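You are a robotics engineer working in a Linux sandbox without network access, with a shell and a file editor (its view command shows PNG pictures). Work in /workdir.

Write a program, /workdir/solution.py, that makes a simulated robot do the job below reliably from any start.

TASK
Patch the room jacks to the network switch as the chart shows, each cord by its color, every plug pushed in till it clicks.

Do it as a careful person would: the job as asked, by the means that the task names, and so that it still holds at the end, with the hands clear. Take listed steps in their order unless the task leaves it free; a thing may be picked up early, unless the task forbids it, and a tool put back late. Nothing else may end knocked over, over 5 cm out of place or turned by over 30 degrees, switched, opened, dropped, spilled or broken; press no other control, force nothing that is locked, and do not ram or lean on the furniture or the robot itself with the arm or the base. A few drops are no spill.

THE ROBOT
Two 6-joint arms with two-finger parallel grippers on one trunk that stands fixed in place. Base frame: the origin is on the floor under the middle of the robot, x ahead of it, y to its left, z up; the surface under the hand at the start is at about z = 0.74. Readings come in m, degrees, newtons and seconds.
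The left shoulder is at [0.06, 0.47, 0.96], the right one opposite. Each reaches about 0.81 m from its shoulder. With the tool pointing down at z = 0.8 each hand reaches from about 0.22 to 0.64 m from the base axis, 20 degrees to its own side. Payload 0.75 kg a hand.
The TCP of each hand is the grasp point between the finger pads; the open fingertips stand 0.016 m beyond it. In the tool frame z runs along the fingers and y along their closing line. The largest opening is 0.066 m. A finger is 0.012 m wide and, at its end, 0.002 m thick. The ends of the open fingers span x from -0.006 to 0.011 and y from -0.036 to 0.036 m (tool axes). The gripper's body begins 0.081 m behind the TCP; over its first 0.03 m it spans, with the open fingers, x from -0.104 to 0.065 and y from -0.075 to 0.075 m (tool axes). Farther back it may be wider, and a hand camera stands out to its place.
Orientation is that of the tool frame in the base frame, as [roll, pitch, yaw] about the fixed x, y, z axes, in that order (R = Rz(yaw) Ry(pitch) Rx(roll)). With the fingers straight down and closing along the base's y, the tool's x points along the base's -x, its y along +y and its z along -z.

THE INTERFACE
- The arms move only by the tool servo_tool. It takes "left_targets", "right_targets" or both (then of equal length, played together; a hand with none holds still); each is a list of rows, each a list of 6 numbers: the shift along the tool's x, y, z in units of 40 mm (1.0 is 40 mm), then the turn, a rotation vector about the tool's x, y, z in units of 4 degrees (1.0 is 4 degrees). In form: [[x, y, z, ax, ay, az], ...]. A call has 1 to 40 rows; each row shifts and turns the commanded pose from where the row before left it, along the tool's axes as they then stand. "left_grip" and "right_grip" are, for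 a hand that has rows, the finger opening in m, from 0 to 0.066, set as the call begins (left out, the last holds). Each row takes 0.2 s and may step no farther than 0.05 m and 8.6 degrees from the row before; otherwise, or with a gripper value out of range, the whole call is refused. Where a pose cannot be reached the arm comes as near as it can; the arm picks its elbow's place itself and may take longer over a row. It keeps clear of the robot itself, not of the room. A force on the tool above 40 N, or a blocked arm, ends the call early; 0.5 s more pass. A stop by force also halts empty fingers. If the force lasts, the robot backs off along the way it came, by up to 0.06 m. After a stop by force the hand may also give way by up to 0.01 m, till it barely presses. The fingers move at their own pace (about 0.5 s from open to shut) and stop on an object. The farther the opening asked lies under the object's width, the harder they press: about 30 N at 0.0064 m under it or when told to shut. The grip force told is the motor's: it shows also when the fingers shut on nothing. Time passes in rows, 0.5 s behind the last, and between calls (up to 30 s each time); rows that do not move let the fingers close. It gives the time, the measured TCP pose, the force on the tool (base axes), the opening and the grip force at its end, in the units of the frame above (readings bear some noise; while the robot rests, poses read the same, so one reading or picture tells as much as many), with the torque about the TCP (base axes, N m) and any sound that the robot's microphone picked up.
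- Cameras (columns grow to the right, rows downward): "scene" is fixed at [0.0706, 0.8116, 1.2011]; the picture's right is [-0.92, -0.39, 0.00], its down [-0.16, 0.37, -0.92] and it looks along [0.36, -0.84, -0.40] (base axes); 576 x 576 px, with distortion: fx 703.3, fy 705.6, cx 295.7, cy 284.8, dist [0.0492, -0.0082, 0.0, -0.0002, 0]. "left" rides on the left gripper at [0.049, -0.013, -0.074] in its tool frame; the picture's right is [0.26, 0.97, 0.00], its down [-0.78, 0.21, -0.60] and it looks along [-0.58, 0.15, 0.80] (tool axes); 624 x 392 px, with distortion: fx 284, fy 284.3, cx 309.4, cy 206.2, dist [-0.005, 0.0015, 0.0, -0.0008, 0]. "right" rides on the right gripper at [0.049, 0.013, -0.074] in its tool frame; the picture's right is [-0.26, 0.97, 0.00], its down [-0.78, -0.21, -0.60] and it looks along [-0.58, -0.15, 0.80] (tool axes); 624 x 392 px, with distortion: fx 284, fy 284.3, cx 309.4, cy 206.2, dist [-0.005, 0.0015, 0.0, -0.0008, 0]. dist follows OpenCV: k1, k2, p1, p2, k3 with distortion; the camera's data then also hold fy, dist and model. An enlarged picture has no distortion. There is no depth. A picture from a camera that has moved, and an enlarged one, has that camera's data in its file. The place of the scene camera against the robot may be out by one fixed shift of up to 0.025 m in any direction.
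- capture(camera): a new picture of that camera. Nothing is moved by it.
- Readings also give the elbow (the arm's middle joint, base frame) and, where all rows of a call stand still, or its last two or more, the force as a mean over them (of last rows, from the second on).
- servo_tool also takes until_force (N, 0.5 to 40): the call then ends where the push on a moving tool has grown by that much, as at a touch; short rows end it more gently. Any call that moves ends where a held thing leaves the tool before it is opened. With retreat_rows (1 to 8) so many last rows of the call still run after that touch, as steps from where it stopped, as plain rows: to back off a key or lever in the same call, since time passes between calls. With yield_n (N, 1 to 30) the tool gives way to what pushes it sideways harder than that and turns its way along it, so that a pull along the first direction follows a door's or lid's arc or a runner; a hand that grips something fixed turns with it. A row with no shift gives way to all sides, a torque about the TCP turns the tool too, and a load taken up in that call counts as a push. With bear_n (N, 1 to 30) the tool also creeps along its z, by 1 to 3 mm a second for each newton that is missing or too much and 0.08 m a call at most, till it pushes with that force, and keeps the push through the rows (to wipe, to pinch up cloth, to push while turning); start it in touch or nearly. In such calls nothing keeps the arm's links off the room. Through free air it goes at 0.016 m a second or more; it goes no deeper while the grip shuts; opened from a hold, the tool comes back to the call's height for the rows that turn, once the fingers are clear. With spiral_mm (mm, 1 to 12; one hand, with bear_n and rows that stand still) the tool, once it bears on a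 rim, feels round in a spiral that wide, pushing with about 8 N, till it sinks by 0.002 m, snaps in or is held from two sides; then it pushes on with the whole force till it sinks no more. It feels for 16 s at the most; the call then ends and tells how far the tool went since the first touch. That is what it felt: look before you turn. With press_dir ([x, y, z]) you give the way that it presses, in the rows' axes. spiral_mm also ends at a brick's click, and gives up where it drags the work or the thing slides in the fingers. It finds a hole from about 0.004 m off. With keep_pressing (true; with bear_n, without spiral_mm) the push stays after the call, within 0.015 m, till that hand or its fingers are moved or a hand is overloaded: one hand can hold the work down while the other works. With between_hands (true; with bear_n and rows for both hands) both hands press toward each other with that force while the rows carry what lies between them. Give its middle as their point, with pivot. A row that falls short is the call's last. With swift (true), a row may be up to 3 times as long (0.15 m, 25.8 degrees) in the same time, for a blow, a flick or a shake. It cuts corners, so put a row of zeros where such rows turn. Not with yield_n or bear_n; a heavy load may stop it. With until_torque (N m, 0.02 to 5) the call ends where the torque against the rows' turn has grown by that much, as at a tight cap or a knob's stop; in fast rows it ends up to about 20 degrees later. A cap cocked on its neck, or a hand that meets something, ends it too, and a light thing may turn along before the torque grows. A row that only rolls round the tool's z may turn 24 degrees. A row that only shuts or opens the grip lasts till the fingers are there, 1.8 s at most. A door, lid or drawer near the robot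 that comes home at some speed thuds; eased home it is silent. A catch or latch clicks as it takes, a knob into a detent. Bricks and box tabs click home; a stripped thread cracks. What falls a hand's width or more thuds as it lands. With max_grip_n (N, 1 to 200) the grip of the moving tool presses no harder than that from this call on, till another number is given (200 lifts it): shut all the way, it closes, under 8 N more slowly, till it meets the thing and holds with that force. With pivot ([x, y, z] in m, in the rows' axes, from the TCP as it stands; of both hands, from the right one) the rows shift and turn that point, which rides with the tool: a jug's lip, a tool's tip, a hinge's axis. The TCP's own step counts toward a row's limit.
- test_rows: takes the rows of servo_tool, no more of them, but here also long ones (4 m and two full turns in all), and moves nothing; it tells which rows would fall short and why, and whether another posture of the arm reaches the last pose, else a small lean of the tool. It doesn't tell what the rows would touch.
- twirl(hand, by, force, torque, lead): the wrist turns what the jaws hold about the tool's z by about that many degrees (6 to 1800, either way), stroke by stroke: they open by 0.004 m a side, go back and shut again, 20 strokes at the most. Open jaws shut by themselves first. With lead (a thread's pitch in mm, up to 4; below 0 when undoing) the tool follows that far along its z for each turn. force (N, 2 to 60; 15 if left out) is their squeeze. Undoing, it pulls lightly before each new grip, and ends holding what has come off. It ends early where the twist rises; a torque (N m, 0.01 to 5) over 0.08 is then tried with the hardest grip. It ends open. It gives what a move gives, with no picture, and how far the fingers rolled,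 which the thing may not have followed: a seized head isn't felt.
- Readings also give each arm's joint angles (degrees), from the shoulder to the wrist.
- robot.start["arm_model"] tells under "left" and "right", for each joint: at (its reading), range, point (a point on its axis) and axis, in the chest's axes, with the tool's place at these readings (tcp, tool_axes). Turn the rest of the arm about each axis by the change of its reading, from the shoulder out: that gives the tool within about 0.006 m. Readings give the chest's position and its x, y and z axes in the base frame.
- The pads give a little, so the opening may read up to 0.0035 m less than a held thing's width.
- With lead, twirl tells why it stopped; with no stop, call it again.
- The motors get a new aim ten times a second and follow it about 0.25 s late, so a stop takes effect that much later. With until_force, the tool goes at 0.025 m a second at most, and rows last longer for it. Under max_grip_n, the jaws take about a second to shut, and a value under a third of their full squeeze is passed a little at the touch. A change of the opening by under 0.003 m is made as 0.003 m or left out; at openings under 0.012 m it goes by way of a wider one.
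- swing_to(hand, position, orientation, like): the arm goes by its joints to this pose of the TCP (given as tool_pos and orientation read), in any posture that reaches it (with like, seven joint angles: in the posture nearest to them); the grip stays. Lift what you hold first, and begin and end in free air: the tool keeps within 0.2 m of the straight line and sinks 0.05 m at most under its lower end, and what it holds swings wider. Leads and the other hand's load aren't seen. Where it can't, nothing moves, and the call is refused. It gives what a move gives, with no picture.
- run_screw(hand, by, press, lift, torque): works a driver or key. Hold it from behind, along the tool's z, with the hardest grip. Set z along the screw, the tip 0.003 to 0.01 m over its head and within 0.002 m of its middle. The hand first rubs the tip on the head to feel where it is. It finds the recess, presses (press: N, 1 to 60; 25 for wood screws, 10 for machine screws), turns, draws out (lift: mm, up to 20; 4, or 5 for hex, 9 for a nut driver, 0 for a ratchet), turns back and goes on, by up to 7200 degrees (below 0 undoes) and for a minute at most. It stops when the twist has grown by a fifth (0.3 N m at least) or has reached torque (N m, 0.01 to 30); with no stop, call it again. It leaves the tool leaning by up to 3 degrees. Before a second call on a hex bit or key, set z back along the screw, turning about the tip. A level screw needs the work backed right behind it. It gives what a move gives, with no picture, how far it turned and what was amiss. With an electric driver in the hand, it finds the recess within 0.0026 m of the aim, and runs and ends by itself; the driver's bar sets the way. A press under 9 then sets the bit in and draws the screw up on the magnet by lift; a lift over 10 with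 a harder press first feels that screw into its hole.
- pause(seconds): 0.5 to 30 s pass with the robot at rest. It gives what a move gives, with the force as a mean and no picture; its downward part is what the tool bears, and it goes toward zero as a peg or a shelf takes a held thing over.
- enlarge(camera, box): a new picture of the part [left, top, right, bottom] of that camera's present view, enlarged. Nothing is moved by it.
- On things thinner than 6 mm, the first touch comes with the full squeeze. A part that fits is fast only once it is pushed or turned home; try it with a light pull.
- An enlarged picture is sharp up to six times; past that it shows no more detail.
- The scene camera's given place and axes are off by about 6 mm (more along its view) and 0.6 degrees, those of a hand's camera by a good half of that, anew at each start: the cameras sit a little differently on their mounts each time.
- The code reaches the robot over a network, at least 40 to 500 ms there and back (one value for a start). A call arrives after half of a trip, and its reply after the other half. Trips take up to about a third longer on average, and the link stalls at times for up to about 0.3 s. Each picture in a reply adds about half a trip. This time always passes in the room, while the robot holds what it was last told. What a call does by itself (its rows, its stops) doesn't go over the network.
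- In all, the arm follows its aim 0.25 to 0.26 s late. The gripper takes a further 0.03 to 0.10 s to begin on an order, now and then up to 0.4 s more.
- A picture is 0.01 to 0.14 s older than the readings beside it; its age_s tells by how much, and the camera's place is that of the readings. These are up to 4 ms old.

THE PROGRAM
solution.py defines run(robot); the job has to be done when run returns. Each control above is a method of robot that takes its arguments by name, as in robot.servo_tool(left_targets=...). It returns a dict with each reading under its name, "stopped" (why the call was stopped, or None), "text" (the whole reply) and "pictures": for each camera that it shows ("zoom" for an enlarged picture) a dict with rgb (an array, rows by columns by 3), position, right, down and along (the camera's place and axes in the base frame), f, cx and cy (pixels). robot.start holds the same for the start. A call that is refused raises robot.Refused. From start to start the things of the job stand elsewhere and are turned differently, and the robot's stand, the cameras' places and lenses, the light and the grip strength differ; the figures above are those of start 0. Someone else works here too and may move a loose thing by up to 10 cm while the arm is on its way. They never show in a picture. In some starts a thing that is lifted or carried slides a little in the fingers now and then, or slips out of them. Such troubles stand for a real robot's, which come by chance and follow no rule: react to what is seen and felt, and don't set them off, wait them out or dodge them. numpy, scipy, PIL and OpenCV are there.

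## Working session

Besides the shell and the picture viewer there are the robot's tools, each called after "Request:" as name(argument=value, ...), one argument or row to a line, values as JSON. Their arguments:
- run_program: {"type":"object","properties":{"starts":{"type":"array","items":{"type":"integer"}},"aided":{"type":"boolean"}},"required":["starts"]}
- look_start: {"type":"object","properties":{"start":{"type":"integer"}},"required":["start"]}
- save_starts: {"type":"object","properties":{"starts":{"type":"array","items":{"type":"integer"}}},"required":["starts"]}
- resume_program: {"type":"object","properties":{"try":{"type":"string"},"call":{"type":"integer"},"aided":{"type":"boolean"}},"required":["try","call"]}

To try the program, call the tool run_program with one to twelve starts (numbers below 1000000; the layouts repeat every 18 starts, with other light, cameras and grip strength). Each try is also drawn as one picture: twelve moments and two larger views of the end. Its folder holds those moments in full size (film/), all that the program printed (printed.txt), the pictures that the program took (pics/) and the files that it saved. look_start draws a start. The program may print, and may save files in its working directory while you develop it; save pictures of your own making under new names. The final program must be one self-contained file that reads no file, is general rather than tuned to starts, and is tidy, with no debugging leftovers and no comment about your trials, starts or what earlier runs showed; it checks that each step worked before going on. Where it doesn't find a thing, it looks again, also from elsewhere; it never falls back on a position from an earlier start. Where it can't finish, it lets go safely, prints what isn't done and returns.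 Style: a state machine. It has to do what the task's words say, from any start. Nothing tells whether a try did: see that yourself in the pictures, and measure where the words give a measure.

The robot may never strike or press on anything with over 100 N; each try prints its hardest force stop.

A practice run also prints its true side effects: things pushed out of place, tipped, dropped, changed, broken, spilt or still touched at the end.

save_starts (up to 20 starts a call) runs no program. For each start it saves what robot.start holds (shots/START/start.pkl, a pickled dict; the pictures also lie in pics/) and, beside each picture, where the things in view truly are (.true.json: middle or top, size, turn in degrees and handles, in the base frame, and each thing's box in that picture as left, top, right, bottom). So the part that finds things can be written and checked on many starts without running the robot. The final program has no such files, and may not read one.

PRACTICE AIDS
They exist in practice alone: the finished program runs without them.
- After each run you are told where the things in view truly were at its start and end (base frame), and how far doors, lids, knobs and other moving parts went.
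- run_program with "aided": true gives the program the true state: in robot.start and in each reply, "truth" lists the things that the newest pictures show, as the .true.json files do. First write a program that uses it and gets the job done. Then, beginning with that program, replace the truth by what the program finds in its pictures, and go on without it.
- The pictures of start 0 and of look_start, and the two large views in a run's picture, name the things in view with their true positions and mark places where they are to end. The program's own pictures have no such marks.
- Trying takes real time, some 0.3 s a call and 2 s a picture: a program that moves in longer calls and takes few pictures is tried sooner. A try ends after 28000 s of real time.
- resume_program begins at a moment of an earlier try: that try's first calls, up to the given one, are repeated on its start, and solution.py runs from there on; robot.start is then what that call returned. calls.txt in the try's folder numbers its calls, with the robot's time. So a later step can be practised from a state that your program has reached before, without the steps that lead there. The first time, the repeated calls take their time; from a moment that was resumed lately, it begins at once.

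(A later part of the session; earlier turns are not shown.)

```bash
cd /workdir && ls -la . src dev tmp | head -120 && cat build.sh && wc -l src/*.py
```

```text
.:
total 116
drwxr-xr-x  9 agent agent  4096 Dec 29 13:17 .
drwxr-xr-x 22 root  root   4096 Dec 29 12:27 ..
-rwxr-xr-x  1 agent agent   253 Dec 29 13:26 build.sh
drwxr-xr-x  3 agent agent  4096 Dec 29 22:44 dev
drwxr-xr-x  2 agent agent  4096 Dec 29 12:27 pics
drwxr-xr-x 45 agent agent  4096 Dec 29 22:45 runs
drwxr-xr-x 20 agent agent  4096 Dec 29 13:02 shots
-rw-r--r--  1 agent agent 77042 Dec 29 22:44 solution.py
drwxr-xr-x  2 agent agent  4096 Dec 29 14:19 src
drwxr-xr-x  3 agent agent  4096 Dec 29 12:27 start0
drwxr-xr-x  3 agent agent  4096 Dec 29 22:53 tmp

dev:
total 196
drwxr-xr-x 3 agent agent  4096 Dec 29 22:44 .
drwxr-xr-x 9 agent agent  4096 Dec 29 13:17 ..
drwxr-xr-x 2 agent agent  4096 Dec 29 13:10 __pycache__
-rw-r--r-- 1 agent agent  2410 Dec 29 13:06 base.py
-rw-r--r-- 1 agent agent  1076 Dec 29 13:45 dbg.py
-rw-r--r-- 1 agent agent  2746 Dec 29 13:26 e1.py
-rw-r--r-- 1 agent agent  1354 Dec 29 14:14 e10.py
-rw-r--r-- 1 agent agent  1508 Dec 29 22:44 e11.py
-rw-r--r-- 1 agent agent   678 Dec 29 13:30 e2.py
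-rw-r--r-- 1 agent agent  6954 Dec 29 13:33 e3.py
-rw-r--r-- 1 agent agent  6466 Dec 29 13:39 e4.py
-rw-r--r-- 1 agent agent  7132 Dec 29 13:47 e5.py
-rw-r--r-- 1 agent agent  7494 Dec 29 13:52 e6.py
-rw-r--r-- 1 agent agent  1286 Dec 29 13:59 e7.py
-rw-r--r-- 1 agent agent  1372 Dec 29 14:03 e8.py
-rw-r--r-- 1 agent agent  1786 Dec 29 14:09 e9.py
-rw-r--r-- 1 agent agent  2463 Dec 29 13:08 geo.py
-rw-r--r-- 1 agent agent  3188 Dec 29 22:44 header.py
-rw-r--r-- 1 agent agent    17 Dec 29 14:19 job.py
-rw-r--r-- 1 agent agent  1492 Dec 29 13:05 kin.py
-rw-r--r-- 1 agent agent  4749 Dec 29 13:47 lib3.py
-rw-r--r-- 1 agent agent 75534 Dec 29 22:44 main.py
-rw-r--r-- 1 agent agent  4718 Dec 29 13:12 plugfit0.py
-rw-r--r-- 1 agent agent  1983 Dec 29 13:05 reach.py
-rw-r--r-- 1 agent agent   924 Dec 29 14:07 replay.py

src:
total 92
drwxr-xr-x 2 agent agent  4096 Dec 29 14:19 .
drwxr-xr-x 9 agent agent  4096 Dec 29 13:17 ..
-rw-r--r-- 1 agent agent  4595 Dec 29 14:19 10_geometry.py
-rw-r--r-- 1 agent agent 26464 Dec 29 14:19 20_view.py
-rw-r--r-- 1 agent agent 12685 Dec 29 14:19 30_arm.py
-rw-r--r-- 1 agent agent 10876 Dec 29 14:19 40_plan.py
-rw-r--r-- 1 agent agent 17726 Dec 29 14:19 50_job.py

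tmp:
total 11888
drwxr-xr-x 3 agent agent    4096 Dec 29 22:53 .
drwxr-xr-x 9 agent agent    4096 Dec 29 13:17 ..
-rw-r--r-- 1 agent agent   48198 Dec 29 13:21 D.pkl
-rw-r--r-- 1 agent agent  380736 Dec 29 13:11 a.png
-rw-r--r-- 1 agent agent  299521 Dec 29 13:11 b.png
-rw-r--r-- 1 agent agent     957 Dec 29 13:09 ba.pkl
-rw-r--r-- 1 agent agent  381565 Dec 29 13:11 c.png
-rw-r--r-- 1 agent agent    6121 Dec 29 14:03 f.py
-rw-r--r-- 1 agent agent    1171 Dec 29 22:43 j.py
-rw-r--r-- 1 agent agent    1400 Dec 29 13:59 k.py
drwxr-xr-x 2 agent agent    4096 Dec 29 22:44 keep22
-rw-r--r-- 1 agent agent 2296779 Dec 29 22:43 m.png
-rw-r--r-- 1 agent agent     835 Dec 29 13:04 m.py
-rw-r--r-- 1 agent agent 2982466 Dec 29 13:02 scenes0.png
-rw-r--r-- 1 agent agent 2901791 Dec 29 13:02 scenes1.png
-rw-r--r-- 1 agent agent 2736091 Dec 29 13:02 scenes2.png
-rw-r--r-- 1 agent agent     599 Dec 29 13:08 t1.py
-rw-r--r-- 1 agent agent    1780 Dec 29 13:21 t10.py
-rw-r--r-- 1 agent agent    1296 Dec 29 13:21 t11.py
-rw-r--r-- 1 agent agent     710 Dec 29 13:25 t12.py
-rw-r--r-- 1 agent agent     724 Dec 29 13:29 t13.py
-rw-r--r-- 1 agent agent    3834 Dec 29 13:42 t14.py
-rw-r--r-- 1 agent agent     907 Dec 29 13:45 t15.py
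-rw-r--r-- 1 agent agent    2916 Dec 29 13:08 t2.py
-rw-r--r-- 1 agent agent     630 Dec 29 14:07 t20.py
-rw-r--r-- 1 agent agent    1516 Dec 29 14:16 t21.py
-rw-r--r-- 1 agent agent    1462 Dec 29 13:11 t3.py
-rw-r--r-- 1 agent agent    1652 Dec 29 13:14 t4.py
-rw-r--r-- 1 agent agent     793 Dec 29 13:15 t5.py
-rw-r--r-- 1 agent agent    2027 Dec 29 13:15 t6.py
-rw-r--r-- 1 agent agent     597 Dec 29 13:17 t7.py
-rw-r--r-- 1 agent agent    2076 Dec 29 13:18 t8.py
-rw-r--r-- 1 agent agent    1698 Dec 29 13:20 t9.py
-rw-r--r-- 1 agent agent    1191 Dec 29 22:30 u1.py
-rw-r--r-- 1 agent agent    1443 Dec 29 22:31 u2.py
-rw-r--r-- 1 agent agent     317 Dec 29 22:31 u3.py
-rw-r--r-- 1 agent agent    1704 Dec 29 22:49 u4.py
-rw-r--r-- 1 agent agent    2182 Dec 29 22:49 u5.py
-rw-r--r-- 1 agent agent    1910 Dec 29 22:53 u6.py
#!/bin/sh
# build.sh [footer]: with a footer a logging build, without one the final program
cd /workdir; cat dev/header.py src/*.py > dev/main.py
if [ -n "$1" ]; then cat dev/main.py $1 > solution.py; else cat src/*.py | grep -v '#D$' > solution.py; fi
  143 src/10_geometry.py
  494 src/20_view.py
  242 src/30_arm.py
  197 src/40_plan.py
  363 src/50_job.py
 1439 total
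```

```bash
cd /workdir && cat src/10_geometry.py src/20_view.py
```

```text
import itertools
from collections import Counter, namedtuple

import cv2
import numpy as np
from scipy.ndimage import gaussian_filter1d
from scipy.spatial.transform import Rotation

MM = 0.001
DEG = np.pi / 180
TABLE_Z = 0.74
COLOURS = ("blue", "red", "green", "yellow")

# Panel frame: origin on the front faces, midway along the row of jacks; x into the jacks, z up.
ROOM_JACKS = 175 * MM - 30 * MM * np.arange(6)
SWITCH_JACKS = -55 * MM - 30 * MM * np.arange(5)
JACK_Y = np.concatenate([ROOM_JACKS, SWITCH_JACKS])
JACK_HALF = np.array([6.5, 4.53]) * MM
JACK_Z = TABLE_Z + 50 * MM
ALL_JACKS = range(len(JACK_Y))
BOX_BOTTOM, BOX_TOP, BOX_DEPTH, BOX_MARGIN = -30.3 * MM, 39.5 * MM, 75 * MM, 23 * MM
PLATE = np.array([[-10 * MM, -210 * MM, TABLE_Z - JACK_Z], [85 * MM, 210 * MM, BOX_BOTTOM]])
SEATED_DEPTH = 11.8 * MM

# Plug frame: origin where the nose meets the boot; x toward the tip, z toward the contacts.
NOSE = np.array([[0, -6.02, -4.23], [13.17, 6.02, 4.23]]) * MM
BOOT = np.array([[-23.8, -7.0, -6.38], [0, 7.0, 6.38]]) * MM
CONE = np.array([[-36.4, -4.2, -4.2], [-23.8, 4.2, 4.2]]) * MM
CONE_RADII, CORD_RADIUS = np.array([2.87, 4.76]) * MM, 2.3 * MM
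NOSE_ROUNDING, BOOT_ROUNDING = 0.54 * MM, 1.96 * MM
CONTACT_X, CONTACT_Y = np.array([8.92, 12.76]) * MM, np.linspace(-3.54, 3.54, 8) * MM

PLUG_BODY = np.array([[CONE[0, 0], *BOOT[0, 1:]], [NOSE[1, 0], *BOOT[1, 1:]]])
CORD_SPAN = 0.31

# A finger in tool axes, y counted outward from its pad.
TIP_FRONT = np.array([0, -0.1, 16]) * MM
TIP_BACK = np.array([9.6, -0.1, 16]) * MM
FINGER_RIDGE = np.array([-16, 4.4, -30]) * MM
FINGER_PARTS = (
    np.array([[0, -0.1, 16], [9.8, -0.1, 16], [10.2, 2.5, 16], [0, 2.5, 16], [-16, 4.4, -30],
              [20, 2.2, -30], [21, 24, -28], [-16, 24, -28]]) * MM,
    np.array([[-16, 4.4, -30], [20, 2.2, -30], [21, 33, -24], [-16, 33, -24], [-20, 6, -62],
              [20, 4, -62], [20, 52, -62], [-20, 52, -62], [20, 46, -34], [-20, 46, -34]]) * MM,
)


# ---------------------------------------------------------------- frames

def frame(position=(0, 0, 0), roll=0.0, pitch=0.0, yaw=0.0):
    """A 4 x 4 pose from a position and fixed-axis angles in degrees."""
    pose = np.eye(4)
    pose[:3, :3] = Rotation.from_euler("xyz", [roll, pitch, yaw], degrees=True).as_matrix()
    pose[:3, 3] = position
    return pose


def from_vector(vector):
    pose = np.eye(4)
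    pose[:3, :3] = Rotation.from_rotvec(vector[3:]).as_matrix()
    pose[:3, 3] = vector[:3]
    return pose


def to_vector(pose):
    return np.concatenate([pose[:3, 3], Rotation.from_matrix(pose[:3, :3]).as_rotvec()])


def inverse(pose):
    result = np.eye(4)
    result[:3, :3] = pose[:3, :3].T
    result[:3, 3] = -pose[:3, :3].T @ pose[:3, 3]
    return result


def apply(pose, points):
    return np.asarray(points) @ pose[:3, :3].T + pose[:3, 3]


def shifted(pose, shift):
    result = pose.copy()
    result[:3, 3] += shift
    return result


def unit(vectors):
    return vectors / (np.linalg.norm(vectors, axis=-1, keepdims=True) + 1e-12)


def heading(pose):
    return np.arctan2(pose[1, 0], pose[0, 0]) / DEG


def wrap(degrees):
    return (degrees + 180) % 360 - 180


def ramp(values, low, high):
    return np.clip((values - low) / (high - low), 0, 1)


def grid(*axes):
    return np.stack(np.meshgrid(*axes, indexing="ij"), -1).reshape(-1, len(axes))


def corners(box):
    return grid(*np.asarray(box).T)


def spread(shift_mm, turn_degrees):
    """Standard deviations of a pose: three shifts, then three turns."""
    return np.concatenate([np.ones(3) * shift_mm * MM, np.ones(3) * turn_degrees * DEG])


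def behind_box(eye, points, box):
    """Which points the box hides from the eye."""
    sight = points - eye + 1e-12
    near, far = (box[0] - eye) / sight, (box[1] - eye) / sight
    enter, leave = np.minimum(near, far).max(-1), np.maximum(near, far).min(-1)
    return (enter < leave) & (enter < 0.997) & (leave > 0)


def distance_to_box(points, box):
    """Each point's distance from the box; below 0 inside of it."""
    beyond = abs(points - box.mean(0)) - (box[1] - box[0]) / 2
    return np.linalg.norm(np.maximum(beyond, 0), axis=-1) + np.minimum(beyond.max(-1), 0)


def distance(first, second):
    return np.linalg.norm(first[:3, 3] - second[:3, 3])


def camera_pose(picture):
    u, _, v = np.linalg.svd(np.column_stack([picture["right"], picture["down"], picture["along"]]))
    pose = np.eye(4)
    pose[:3, :3], pose[:3, 3] = u @ v, picture["position"]
    return pose


def finger_points(points, side, opening):
    return (points + [0, opening / 2, 0]) * [1, side, 1]


# ---------------------------------------------------------------- pictures

class View:
    """A hand camera's picture. It projects points that are given in that hand's tool frame."""

    def __init__(self, picture, mount, opening, cast=(0.0, 0.0)):
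        self.matrix = np.array([[picture["f"], 0, picture["cx"]],
                                [0, picture.get("fy", picture["f"]), picture["cy"]], [0, 0, 1]])
        self.rgb = np.ascontiguousarray(picture["rgb"])
        if np.any(picture.get("dist", 0)):
            self.rgb = cv2.undistort(self.rgb, self.matrix, np.array(picture["dist"], float))
        self.size = np.array(self.rgb.shape[1::-1])
        self.focal, self.mount, self.opening = picture["f"], mount, opening
        smooth = cv2.GaussianBlur(self.rgb.astype(np.float32), (0, 0), 0.7) + 3
        self.tone = np.sqrt(smooth)
        self.bright = self.tone.max(2)
        self.warm = np.log(smooth[..., 0] / smooth[..., 1]) - np.float32(cast[0])
        self.sallow = np.log(smooth[..., 1] / smooth[..., 2]) - np.float32(cast[1])
        self.maps = {}
        self.clear = self._clear_of_fingers()

    def _clear_of_fingers(self):
        mask = np.zeros(self.rgb.shape[:2], np.uint8)
        for side, part in itertools.product((1, -1), FINGER_PARTS):
            pixels = self.project(finger_points(part, side, self.opening))
            cv2.fillConvexPoly(mask, cv2.convexHull(pixels.round().astype(np.int32)), 1)
        margin = 2 * int(1 + 0.003 * self.focal) + 1
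        mask = cv2.dilate(mask, np.ones((margin, margin), np.uint8))
        mask[:2], mask[-2:], mask[:, :2], mask[:, -2:] = 1, 1, 1, 1
        return (1 - mask).astype(np.float32)

    def finger_cast(self):
        """The camera's colour cast, as the black fingers show it."""
        inner = (cv2.erode(1 - self.clear, np.ones((25, 25), np.uint8)) > 0) & (self.bright < 9)
        red, green, blue = self.rgb[inner].mean(0) + 3
        return np.log(red / green), np.log(green / blue)

    def project(self, points):
        local = apply(inverse(self.mount), points)
        pixels = local[..., :2] / np.maximum(local[..., 2:], 4 * MM)
        return np.clip(pixels * np.diag(self.matrix)[:2] + self.matrix[:2, 2], -30000, 30000)

    def rays(self, pixels):
        flat = (np.asarray(pixels, float) - self.matrix[:2, 2]) / np.diag(self.matrix)[:2]
        return np.concatenate([flat, np.ones_like(flat[..., :1])], -1) @ self.mount[:3, :3].T

    def eye(self, pose):
        """The camera's place in the frame of a thing whose pose in the tool frame is given."""
        return apply(inverse(pose), self.mount[:3, 3])

    def likeness(self, name):
        """How much each pixel has a cord's colour, a nose's grey or a finger's black (0 to 1)."""
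        if name not in self.maps:
            warm, sallow = self.warm, self.sallow
            hue = np.hypot(warm + 0.03, sallow + 0.02)
            self.maps[name] = {
                "red": lambda: ramp(warm, 0.3, 0.55) * ramp(sallow, 0.55, 0.4),
                "green": lambda: ramp(warm, -0.05, -0.25) * ramp(sallow, 0.05, 0.2),
                "blue": lambda: ramp(warm + sallow, -0.2, -0.5) * ramp(sallow, -0.05, -0.2),
                "yellow": lambda: ramp(sallow, 0.45, 0.7) * ramp(abs(warm - 0.15), 0.3, 0.2),
                "grey": lambda: ramp(hue, 0.26, 0.13) * ramp(self.bright, 6.0, 7.5),
                "black": lambda: ramp(hue, 0.3, 0.17) * ramp(self.bright, 9.0, 7.5),
            }[name]().astype(np.float32)
        return self.maps[name]


def sample(image, pixels):
    """The image's values at any array of pixel places; 0 outside of it."""
    flat = pixels.reshape(-1, 2).astype(np.float32)
    padded = np.zeros((-(-max(len(flat), 1) // 1024) * 1024, 2), np.float32)
    padded[:len(flat)] = flat
    values = cv2.remap(image, padded.reshape(-1, 1024, 2), None, cv2.INTER_LINEAR)
    return values.reshape(-1, *image.shape[2:])[:len(flat)].reshape(*pixels.shape[:-1], *image.shape[2:])


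class Edges:
    """Points on a model's edges and the way to recognise them in an image.

    kind: "step" (the image rises outward), "line" (a ridge) or "any" (a change of colour).
    """

    def __init__(self, points, tangents, outward, image, kind, least, masked=True):
        self.points, self.tangents, self.outward = points, tangents, outward
        self.image, self.kind, self.least, self.masked = image, kind, least, masked

    def normals(self, view, pose):
        pixels = view.project(apply(pose, self.points))
        along = view.project(apply(pose, self.points + 0.1 * MM * self.tangents)) - pixels
        away = view.project(apply(pose, self.points + 0.1 * MM * self.outward)) - pixels
        normals = unit(along[:, ::-1] * [1, -1])
        return pixels, normals * np.where((normals * away).sum(1) < 0, -1, 1)[:, None]

    def search(self, view, pose, reach):
        """Looks across each edge for its place in the image: points, pixels and normals found."""
        pixels, normals = self.normals(view, pose)
        radius = max(2.0, reach * view.focal / np.linalg.norm(self.points - view.eye(pose), axis=1).mean())
        steps = np.arange(-radius - 2, radius + 2.01, 0.5)
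        places = pixels[:, None] + steps[:, None] * normals[:, None]
        sideways = normals[:, None, ::-1] * [1, -1]
        profile = sum(sample(self.image, places + k * sideways) for k in (-1.5, 0, 1.5)) / 3
        if self.kind == "line":
            response = -8 * gaussian_filter1d(profile, 2.0, axis=1, order=2)
        else:
            response = 2 * gaussian_filter1d(profile, 1.4, axis=1, order=1)
        if self.kind == "any":
            response = np.linalg.norm(response, axis=2)
        usable = sample(view.clear if self.masked else np.ones_like(view.clear), places) > 0.99
        peak = np.zeros_like(usable)
        peak[:, 1:-1] = (response[:, 1:-1] >= response[:, :-2]) & (response[:, 1:-1] > response[:, 2:])
        rating = response * peak * usable * (abs(steps) <= radius) * (1 - 0.5 * (steps / (radius + 2)) ** 2)
        best = rating.argmax(1).clip(1, len(steps) - 2)
        before, at, after = (response[np.arange(len(best)), best + k] for k in (-1, 0, 1))
        offset = steps[best] + 0.25 * (before - after) / np.minimum(before - 2 * at + after, -1e-9)
        expected = usable[:, len(steps) // 2]
        found = expected & (rating.max(1) > self.least)
        return self.points[found], (pixels + offset[:, None] * normals)[found], normals[found], expected.sum()


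def straight_edges(segments, spacing):
    """Points, tangents and outward directions along (start, end, outward) segments."""
    points, tangents, outward = [], [], []
    for start, end, out in segments:
        start, end = np.asarray(start), np.asarray(end)
        count = max(3, int(np.linalg.norm(end - start) / spacing))
        points.append(start + (np.arange(count)[:, None] + 1) / (count + 1) * (end - start))
        tangents.append(np.tile(unit(end - start), (count, 1)))
        outward.append(np.tile(out, (count, 1)))
    return np.vstack(points), np.vstack(tangents), np.vstack(outward)


def fit_pose(views, outline, pose, deviations, reaches_mm, prior=None):
    """Fits a thing's pose in the tool frame to its edges.

    outline(view, pose) lists the Edges to look for. Returns the pose, the share of the expected
    edge points that were found where the pose puts them, and their number.
    """
    prior = pose if prior is None else prior
    good = expected = 0
    for reach in reaches_mm:
        matches = [(view, *edges.search(view, pose, reach * MM))
                   for view in views for edges in outline(view, pose) if len(edges.points)]
        expected = sum(match[4] for match in matches)
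        for _ in range(4):
            normal = np.diag(deviations ** -2.0)
            gradient = normal @ to_vector(inverse(prior) @ pose)
            good = 0
            for view, points, pixels, normals, _count in matches:
                to_camera = inverse(view.mount) @ pose
                local = apply(to_camera, points)
                depth = np.maximum(local[:, 2:], 4 * MM)
                error = ((view.project(apply(pose, points)) - pixels) * normals).sum(1)
                lever = np.hstack([normals, -(normals * local[:, :2]).sum(1, keepdims=True) / depth])
                lever = lever * view.focal / depth @ to_camera[:3, :3]
                jacobian = np.hstack([lever, np.cross(points, lever)])
                scale = np.maximum(0.5, 0.25 * reach * MM * view.focal / depth[:, 0])
                weight = 0.5 / (scale ** 2 + error ** 2) * (abs(error) < 6 * scale)
                normal += jacobian.T @ (jacobian * weight[:, None])
                gradient += jacobian.T @ (weight * error)
                good += (abs(error) < np.maximum(1.0, 0.15 * MM * view.focal / depth[:, 0])).sum()
            pose = pose @ from_vector(-np.linalg.solve(normal, gradient))
    return pose, good / max(expected, 1), good


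def best_shift(view, edges, pose, shifts):
    """Of the shifts (in the thing's frame), the one that lays its step edges best on the image's."""
    pixels, normals = edges.normals(view, pose)
    scale = view.focal / np.linalg.norm(edges.points - view.eye(pose), axis=1).mean()
    blur = max(0.8, 0.3 * MM * scale)
    smooth = cv2.GaussianBlur(edges.image, (0, 0), blur)
    slope = np.dstack(np.gradient(smooth)[::-1]) * (blur + 0.7)
    if edges.masked:
        slope = slope * view.clear[..., None]
    near = (abs(pixels - view.size / 2) < view.size / 2 + abs(shifts).max() * scale).all(1)
    places = view.project(apply(pose, edges.points[near] + shifts[:, None]))
    rating = np.clip((sample(slope.astype(np.float32), places) * normals[near]).sum(2) / edges.least, -1, 2).sum(1)
    return pose @ frame(shifts[rating.argmax()])


# ---------------------------------------------------------------- fingers

def finger_edges(view, image, least):
    segments = []
    for side in (1, -1):
        front, back, ridge = finger_points(np.array([TIP_FRONT, TIP_BACK, FINGER_RIDGE]), side, view.opening)
        segments += [(front, back, (0, -side, 0.3)), (front, (front + ridge) / 2, (0, -side, 0))]
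    return Edges(*straight_edges(segments, 0.8 * MM), image, "step", least, masked=False)


def fit_fingers(views):
    """Where the pictures show the fingers against where the mount puts them: a pose, and its quality."""
    shifts = grid(*[np.arange(-14, 14.1, 1.0) * MM] * 3)
< truncated lines 335-348 >
....0))
    pose, share, _ = fit_pose(views, lambda view, _: [finger_edges(view, view.bright, 0.1)],
                              pose, spread(2, 0.35), (0.6, 0.3, 0.2))
    return pose, share


# ---------------------------------------------------------------- panel

def jack_corners(jack):
    half = JACK_HALF * [[1, -1], [-1, -1], [-1, 1], [1, 1]]
    return np.column_stack([np.zeros(4), JACK_Y[jack] + half[:, 0], half[:, 1]])


def box_of(jacks):
    return np.array([[0, jacks[-1] - BOX_MARGIN, BOX_BOTTOM], [BOX_DEPTH, jacks[0] + BOX_MARGIN, BOX_TOP]])


def jack_edges(view, jacks, spacing=1.0 * MM):
    segments = []
    for jack in jacks:
        quad = jack_corners(jack)
        segments += [(quad[k], quad[(k + 1) % 4], out)
                     for k, out in enumerate([(0, 0, -1), (0, -1, 0), (0, 0, 1), (0, 1, 0)])]
    return Edges(*straight_edges(segments, spacing), view.bright, "step", 0.35)


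def panel_outline(view, empty_jacks):
    """The openings of the empty jacks, the lines between the jacks and the boxes' lower edges."""
    found = [jack_edges(view, empty_jacks)]
    for row, sign, lines in ((ROOM_JACKS, -1, ROOM_JACKS[1:] + 15 * MM), (SWITCH_JACKS, 1, SWITCH_JACKS[1:] + 15 * MM)):
        upright = [((0, y, -10 * MM), (0, y, 31 * MM), (0, 1, 0)) for y in lines]
        found.append(Edges(*straight_edges(upright, 2 * MM), sign * view.tone[..., 1], "line", 0.15))
        lower = [((0, row[0] + 18 * MM, BOX_BOTTOM), (0, row[-1] - 18 * MM, BOX_BOTTOM), (0, 0, 1))]
        found.append(Edges(*straight_edges(lower, 4 * MM), view.tone[..., 2], "step", 0.25))
    return found


def dark_spots(view, tool):
    """Where dark spots of a jack's size and shape lie, if they are at the jacks' height (base frame)."""
    eye, places = apply(tool, view.mount[:3, 3]), []
    for level in (4.5, 5.2, 6.0, 7.0, 8.0, 9.5):
        _, _, stats, centres = cv2.connectedComponentsWithStats((view.bright < level).astype(np.uint8), connectivity=4)
        for (_, _, width, height, area), centre in zip(stats[1:], centres[1:]):
            ray = view.rays(centre) @ tool[:3, :3].T
            if area < 12 or area < 0.5 * width * height or ray[2] > -0.15 or ray[0] < 0.2:
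                continue
            place = eye + ray * (JACK_Z - eye[2]) / ray[2]
            opening = view.project(apply(inverse(tool), place + jack_corners(0) - [0, JACK_Y[0], 0]))
            if (0.45 < area / cv2.contourArea(opening.astype(np.float32)) < 1.7
                    and all(np.linalg.norm(place - other) > 5 * MM for other in places)):
                places.append(place)
    return np.array(places)


def even_rows(places):
    """The longest rows of places that are spaced like jacks, each from left to right."""
    rows = []
    for first, second in itertools.permutations(range(len(places)), 2):
        step = places[second] - places[first]
        if 22 * MM < np.linalg.norm(step) < 40 * MM and -step[1] > abs(step[0]):
            row = [first, second]
            while True:
                distances = np.linalg.norm(places - (2 * places[row[-1]] - places[row[-2]]), axis=1)
                if distances.min() > 5 * MM:
                    break
                row.append(distances.argmin())
            rows.append(row)
    return [places[row] for row in rows if len(row) >= 3 and not any(set(row) < set(other) for other in rows)]


def panel_from_row(view, tool, places, row):
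    """The panel's pose in the tool frame, given that the places are those of a row of its jacks."""
    eye = apply(tool, view.mount[:3, 3])
    step = (places[-1] - places[0]) / (len(row) - 1)
    middle = eye + (places.mean(0) - eye) * 30 * MM / np.linalg.norm(step)
    pose = inverse(tool) @ frame(middle, yaw=np.arctan2(step[0], -step[1]) / DEG) @ frame((0, -row.mean(), 0))
    model = np.column_stack([0 * row, row, 0 * row])
    pixels = view.project(apply(inverse(tool), places))
    weights = 1 / spread(30, (4, 4, 20))
    for _ in range(5):
        def misfit(change):
            return np.concatenate([(view.project(apply(pose @ from_vector(change), model)) - pixels).ravel(), change * weights])
        jacobian = np.column_stack([(misfit(1e-5 * axis) - misfit(np.zeros(6))) / 1e-5 for axis in np.eye(6)])
        pose = pose @ from_vector(-np.linalg.lstsq(jacobian, misfit(np.zeros(6)), rcond=None)[0])
    return pose


def dark_jacks(view, pose):
    """For each jack: 1 if it shows as a dark opening, -1 if it doesn't, 0 if it is out of sight."""
    offsets = np.array([[0, 0, 0], [0, 3, 0], [0, -3, 0], [0, 10.5, 0], [0, -10.5, 0], [0, 0, -9]]) * MM
    pixels = view.project(apply(pose, JACK_Y[:, None, None] * [0, 1, 0] + offsets))
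    bright = sample(view.bright, pixels)
    dark = bright[:, :3].max(1) < 0.8 * np.median(bright[:, 3:], axis=1)
    return np.where(dark, 1, -1) * (sample(view.clear, pixels).min(1) > 0.99)


def search_panel(view, tool):
    """The panel's pose in the tool frame if the view shows enough of its jacks, else None."""
    best = (6, None)
    for places in even_rows(dark_spots(view, tool)):
        below = view.project(apply(inverse(tool), places - [0, 0, 13 * MM]))
        row = SWITCH_JACKS if sample(view.likeness("blue"), below).mean() > 0.5 else ROOM_JACKS
        for first in range(len(row) - len(places) + 1):
            pose = panel_from_row(view, tool, places, row[first:first + len(places)])
            pose, share, _ = fit_pose([view], lambda view, _: panel_outline(view, range(len(JACK_Y))),
                                      pose, spread(15, 4), (3, 2, 1.2, 0.6, 0.3))
            jacks = dark_jacks(view, pose)
            rating = jacks.sum() + share
            note("   panel?", len(places), first, rpy(tool @ pose), round(share, 2), jacks)  #D
            if share > 0.6 and rating > best[0] and (jacks < 0).sum() <= 1:
                best = (rating, pose)
    return best[1]


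# ---------------------------------------------------------------- plugs

def box_outline(eye, box, rounding, spacing):
    """The outline of a rounded box as the eye sees it: points, tangents and outward directions."""
    inner, segments = box + [[rounding], [-rounding]], []
    for along, first_side, second_side in itertools.product(range(3), (0, 1), (0, 1)):
        i, j = (along + 1) % 3, (along + 2) % 3
        start, end = inner[0].copy(), inner[1].copy()
        start[i] = end[i] = inner[first_side, i]
        start[j] = end[j] = inner[second_side, j]
        sight = eye - start
        sign_i, sign_j = 2 * first_side - 1, 2 * second_side - 1
        if (sign_i * sight[i] > 0) == (sign_j * sight[j] > 0):
            continue
        out = np.zeros(3)
        out[i], out[j] = sight[j], -sight[i]
        out = unit(out) * np.sign(out[i] * sign_i + out[j] * sign_j)
        segments.append((start + rounding * out, end + rounding * out, out))
    return straight_edges(segments, spacing)


def corner_outline(eye, box, rounding):
    """The arcs at a rounded box's corners, as box_outline gives its sides."""
    inner = box + [[rounding], [-rounding]]
    sight = unit(eye - box.mean(0))
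    first = unit(np.cross(sight, [0.3, 0.5, 0.8]))
    angles = np.arange(0, 360, 18)[:, None] * DEG
    outward = np.cos(angles) * first + np.sin(angles) * np.cross(sight, first)
    centres = np.where(outward > 0, inner[1], inner[0])
    sights = unit(eye - centres)
    outward = unit(outward - sights * (outward * sights).sum(1, keepdims=True))
    valid = (np.where(outward > 0, inner[1], inner[0]) == centres).all(1)
    return [part[valid] for part in (centres + rounding * outward, np.cross(sights, outward), outward)]


def cone_outline(eye, spacing):
    """The sides of the cone behind the boot, and the rim of its end where that faces the eye."""
    out = unit(np.cross([1, 0, 0], eye))
    sides = straight_edges([([CONE[0, 0], 0, 0] + sign * out * CONE_RADII[0], [CONE[1, 0], 0, 0] + sign * out * CONE_RADII[1],
                             sign * out) for sign in (1, -1)], spacing)
    angles = np.linspace(-80, 80, int(7 * MM / spacing) if eye[0] < CONE[0, 0] else 0)[:, None] * DEG
    radial = np.sin(angles) * out + np.cos(angles) * np.cross(out, [1, 0, 0])
    rim = [CONE[0, 0], 0, 0] + CONE_RADII[0] * radial, np.cross([1, 0, 0], radial), radial
    return [np.vstack(parts) for parts in zip(sides, rim)]


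def contact_outline():
    top, segments = NOSE[1, 2], []
    for y in CONTACT_Y:
        segments += [((CONTACT_X[0], y + side * 0.25 * MM, top), (CONTACT_X[1], y + side * 0.25 * MM, top), (0, side, 0))
                     for side in (1, -1)]
        segments.append(((CONTACT_X[0], y - 0.1 * MM, top), (CONTACT_X[0], y + 0.1 * MM, top), (-1, 0, 0)))
    return straight_edges(segments, 2 * MM)


def unhidden(eye, outline):
    """The part of an outline that the plug itself doesn't hide from the eye."""
    ray = outline[0][:, None] + unit(eye - outline[0])[:, None] * np.arange(0.7, 30, 1.0)[:, None] * MM
    hidden = np.zeros(ray.shape[:2], bool)
    for box, rounding in ((BOOT, BOOT_ROUNDING), (NOSE, NOSE_ROUNDING)):
        beyond = abs(ray - box.mean(0)) - (box[1] - box[0]) / 2 + rounding
        hidden |= np.linalg.norm(np.maximum(beyond, 0), axis=2) < rounding - 0.1 * MM
    radius = np.interp(ray[..., 0], CONE[:, 0], CONE_RADII, left=CORD_RADIUS, right=0)
    hidden |= np.linalg.norm(ray[..., 1:], axis=2) < radius - 0.2 * MM
    return [part[~hidden.any(1)] for part in outline]


def plug_outlines(eye, spacing):
    """The visible outlines of the boot and of the nose."""
    nose = box_outline(eye, NOSE, NOSE_ROUNDING, spacing)
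    return (unhidden(eye, box_outline(eye, BOOT, BOOT_ROUNDING, spacing)),
            unhidden(eye, [part[nose[0][:, 0] > 1 * MM] for part in nose]))


def plug_by_colour(colour):
    def outline(view, pose):
        boot, nose = plug_outlines(view.eye(pose), 1.0 * MM)
        return [Edges(*boot, -view.likeness(colour), "step", 0.05), Edges(*nose, -view.likeness("grey"), "step", 0.05)]
    return outline


def plug_by_contrast(masked, depth=0.0):
    """All edges of a plug whose nose may be this deep in a jack."""
    def outline(view, pose):
        eye = view.eye(pose)
        boot, nose = plug_outlines(eye, 0.8 * MM)
        parts = [boot, unhidden(eye, cone_outline(eye, 1.0 * MM)), unhidden(eye, corner_outline(eye, BOOT, BOOT_ROUNDING))]
        edges = [Edges(*part, view.tone, "any", 0.1, masked) for part in parts + [nose] * (depth < 1.5 * MM)]
        if view.focal * MM > 6 * np.linalg.norm(eye) and eye[2] > BOOT[1, 2] and depth < 1.5 * MM:
            edges.append(Edges(*unhidden(eye, contact_outline()), view.tone[..., 2], "step", 0.1, masked))
        return edges
    return outline


def rate_plug(view, colour, pose, shifts):
    """How well a plug explains the picture (up to 1) at the pose, moved by each of the shifts (tool axes)."""
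    eye = view.eye(pose)
    boot, nose = plug_outlines(eye, 3.5 * MM)
    in_boot = grid([-20, -14, -8, -3], [-4.5, 0, 4.5], [-3, 5]) * MM
    in_nose = grid([2, 5, 8, 11], [-4, 0, 4], [-2, 4]) * MM
    in_cone = grid([-34, -31, -28, -25], [-1, 1], [1]) * MM
    off_boot, off_nose = boot[0] + 2.2 * MM * boot[2], nose[0] + 2.2 * MM * nose[2]
    parts = ((in_boot[~behind_box(eye, in_boot, NOSE)], colour, 0.4),
             (in_nose[~behind_box(eye, in_nose, BOOT)], "grey", 0.45),
             (in_cone, colour, 0.15),
             (off_boot[~behind_box(eye, off_boot, CONE)], colour, -0.45),
             (off_nose, colour, -0.1), (off_nose, "grey", -0.15))
    rating = np.zeros(len(shifts))
    for points, name, weight in parts:
        if len(points):
            pixels = view.project(apply(pose, points) + shifts[:, None])
            clear = sample(view.clear, pixels)
            rating += weight * (sample(view.likeness(name), pixels) * clear).sum(1) / np.maximum(clear.sum(1), 0.7 * len(points))
    return rating


def match_plug(view, tool, colour, place, headings):
    """The best pose (tool frame) of a plug that lies with its boot near the place, and its rating."""
    to_tool = inverse(tool)
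    sight = apply(to_tool, place) - view.mount[:3, 3]
    across = unit(np.cross(sight, to_tool[:3, 2] + [0.01, 0.02, 0]))
    axes = np.array([across, unit(np.cross(sight, across)), unit(sight)])
    steep = max(0.3, -unit(sight) @ to_tool[:3, 2])
    shifts = grid(np.arange(-6, 6.1, 2), np.arange(-6, 6.1, 2), np.array([-10, 0, 10]) / steep) * MM @ axes
    best = (-1.0, None)
    for yaw in headings:
        pose = to_tool @ frame(place, yaw=yaw) @ frame((-BOOT[:, 0].mean(), 0, 0))
        rating = rate_plug(view, colour, pose, shifts)
        if rating.max() > best[0]:
            best = (rating.max(), shifted(pose, shifts[rating.argmax()]))
    return best[1], best[0]


def fit_plug(view, starts, deviations, masked=True, depth=0.0):
    """The best fit of a plug (tool frame) from several start poses, and the share of its outline that fits."""
    best = (starts[0], 0.0)
    for start in starts:
        pose, share, count = fit_pose([view], plug_by_contrast(masked, depth), start, deviations, (1.2, 0.7, 0.4, 0.25, 0.25), starts[0])
        best = max(best, (pose, share * min(1.0, count / 40)), key=lambda fit: fit[1])
        if best[1] > 0.8:
            break
    return best


def fit_lying_plug(view, colour, pose):
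    deviations = spread(5, (4, 3, 12))
    rough, _, _ = fit_pose([view], plug_by_colour(colour), pose, deviations, (3, 2, 1))
    return fit_plug(view, [rough, pose] + [rough @ frame((x * MM, 0, 0)) for x in (-2, 2)], deviations)


def fit_held_plug(view, pose, depth=0.0):
    """The plug may have slid between the pads, or swivelled about them."""
    pivot = frame(apply(inverse(pose), (TIP_FRONT + TIP_BACK) / 2) * [1, 0, 1])
    changes = sorted(itertools.product((0, -2, 2), (0, -2, 2), (0, -7, 7, -15, 15)), key=lambda c: abs(c[0]) + abs(c[1]) + abs(c[2]) / 4)
    starts = [pose @ pivot @ frame((x * MM, 0, z * MM), pitch=pitch) @ inverse(pivot) for x, z, pitch in changes]
    return fit_plug(view, starts, spread((3, 0.7, 3), (2, 8, 2)), masked=False, depth=depth)


def boot_places(view, tool, colour, middle, half_size):
    """Places on the table, within the given rectangle, where the colour lies thicker than a cord."""
    xs, ys = (np.arange(m - h, m + h, MM) for m, h in zip(middle, half_size))
    points = grid(xs, ys, [TABLE_Z + BOOT[1, 2]]).reshape(len(xs), len(ys), 3)
    seen = sample(view.likeness(colour) * view.clear, view.project(apply(inverse(tool), points)))
    thick = cv2.GaussianBlur(seen, (0, 0), 4.5)
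    peaks = np.argwhere((thick == cv2.dilate(thick, np.ones((13, 13), np.uint8))) & (thick > 0.5))
    places = []
    for index in sorted(map(tuple, peaks), key=lambda at: -thick[at]):
        if all(np.linalg.norm(points[index] - other) > 7 * MM for other in places):
            places.append(points[index])
    return places




def without_roll(pose):
    return frame(pose[:3, 3], pitch=-np.arcsin(pose[2, 0]) / DEG, yaw=heading(pose))
```

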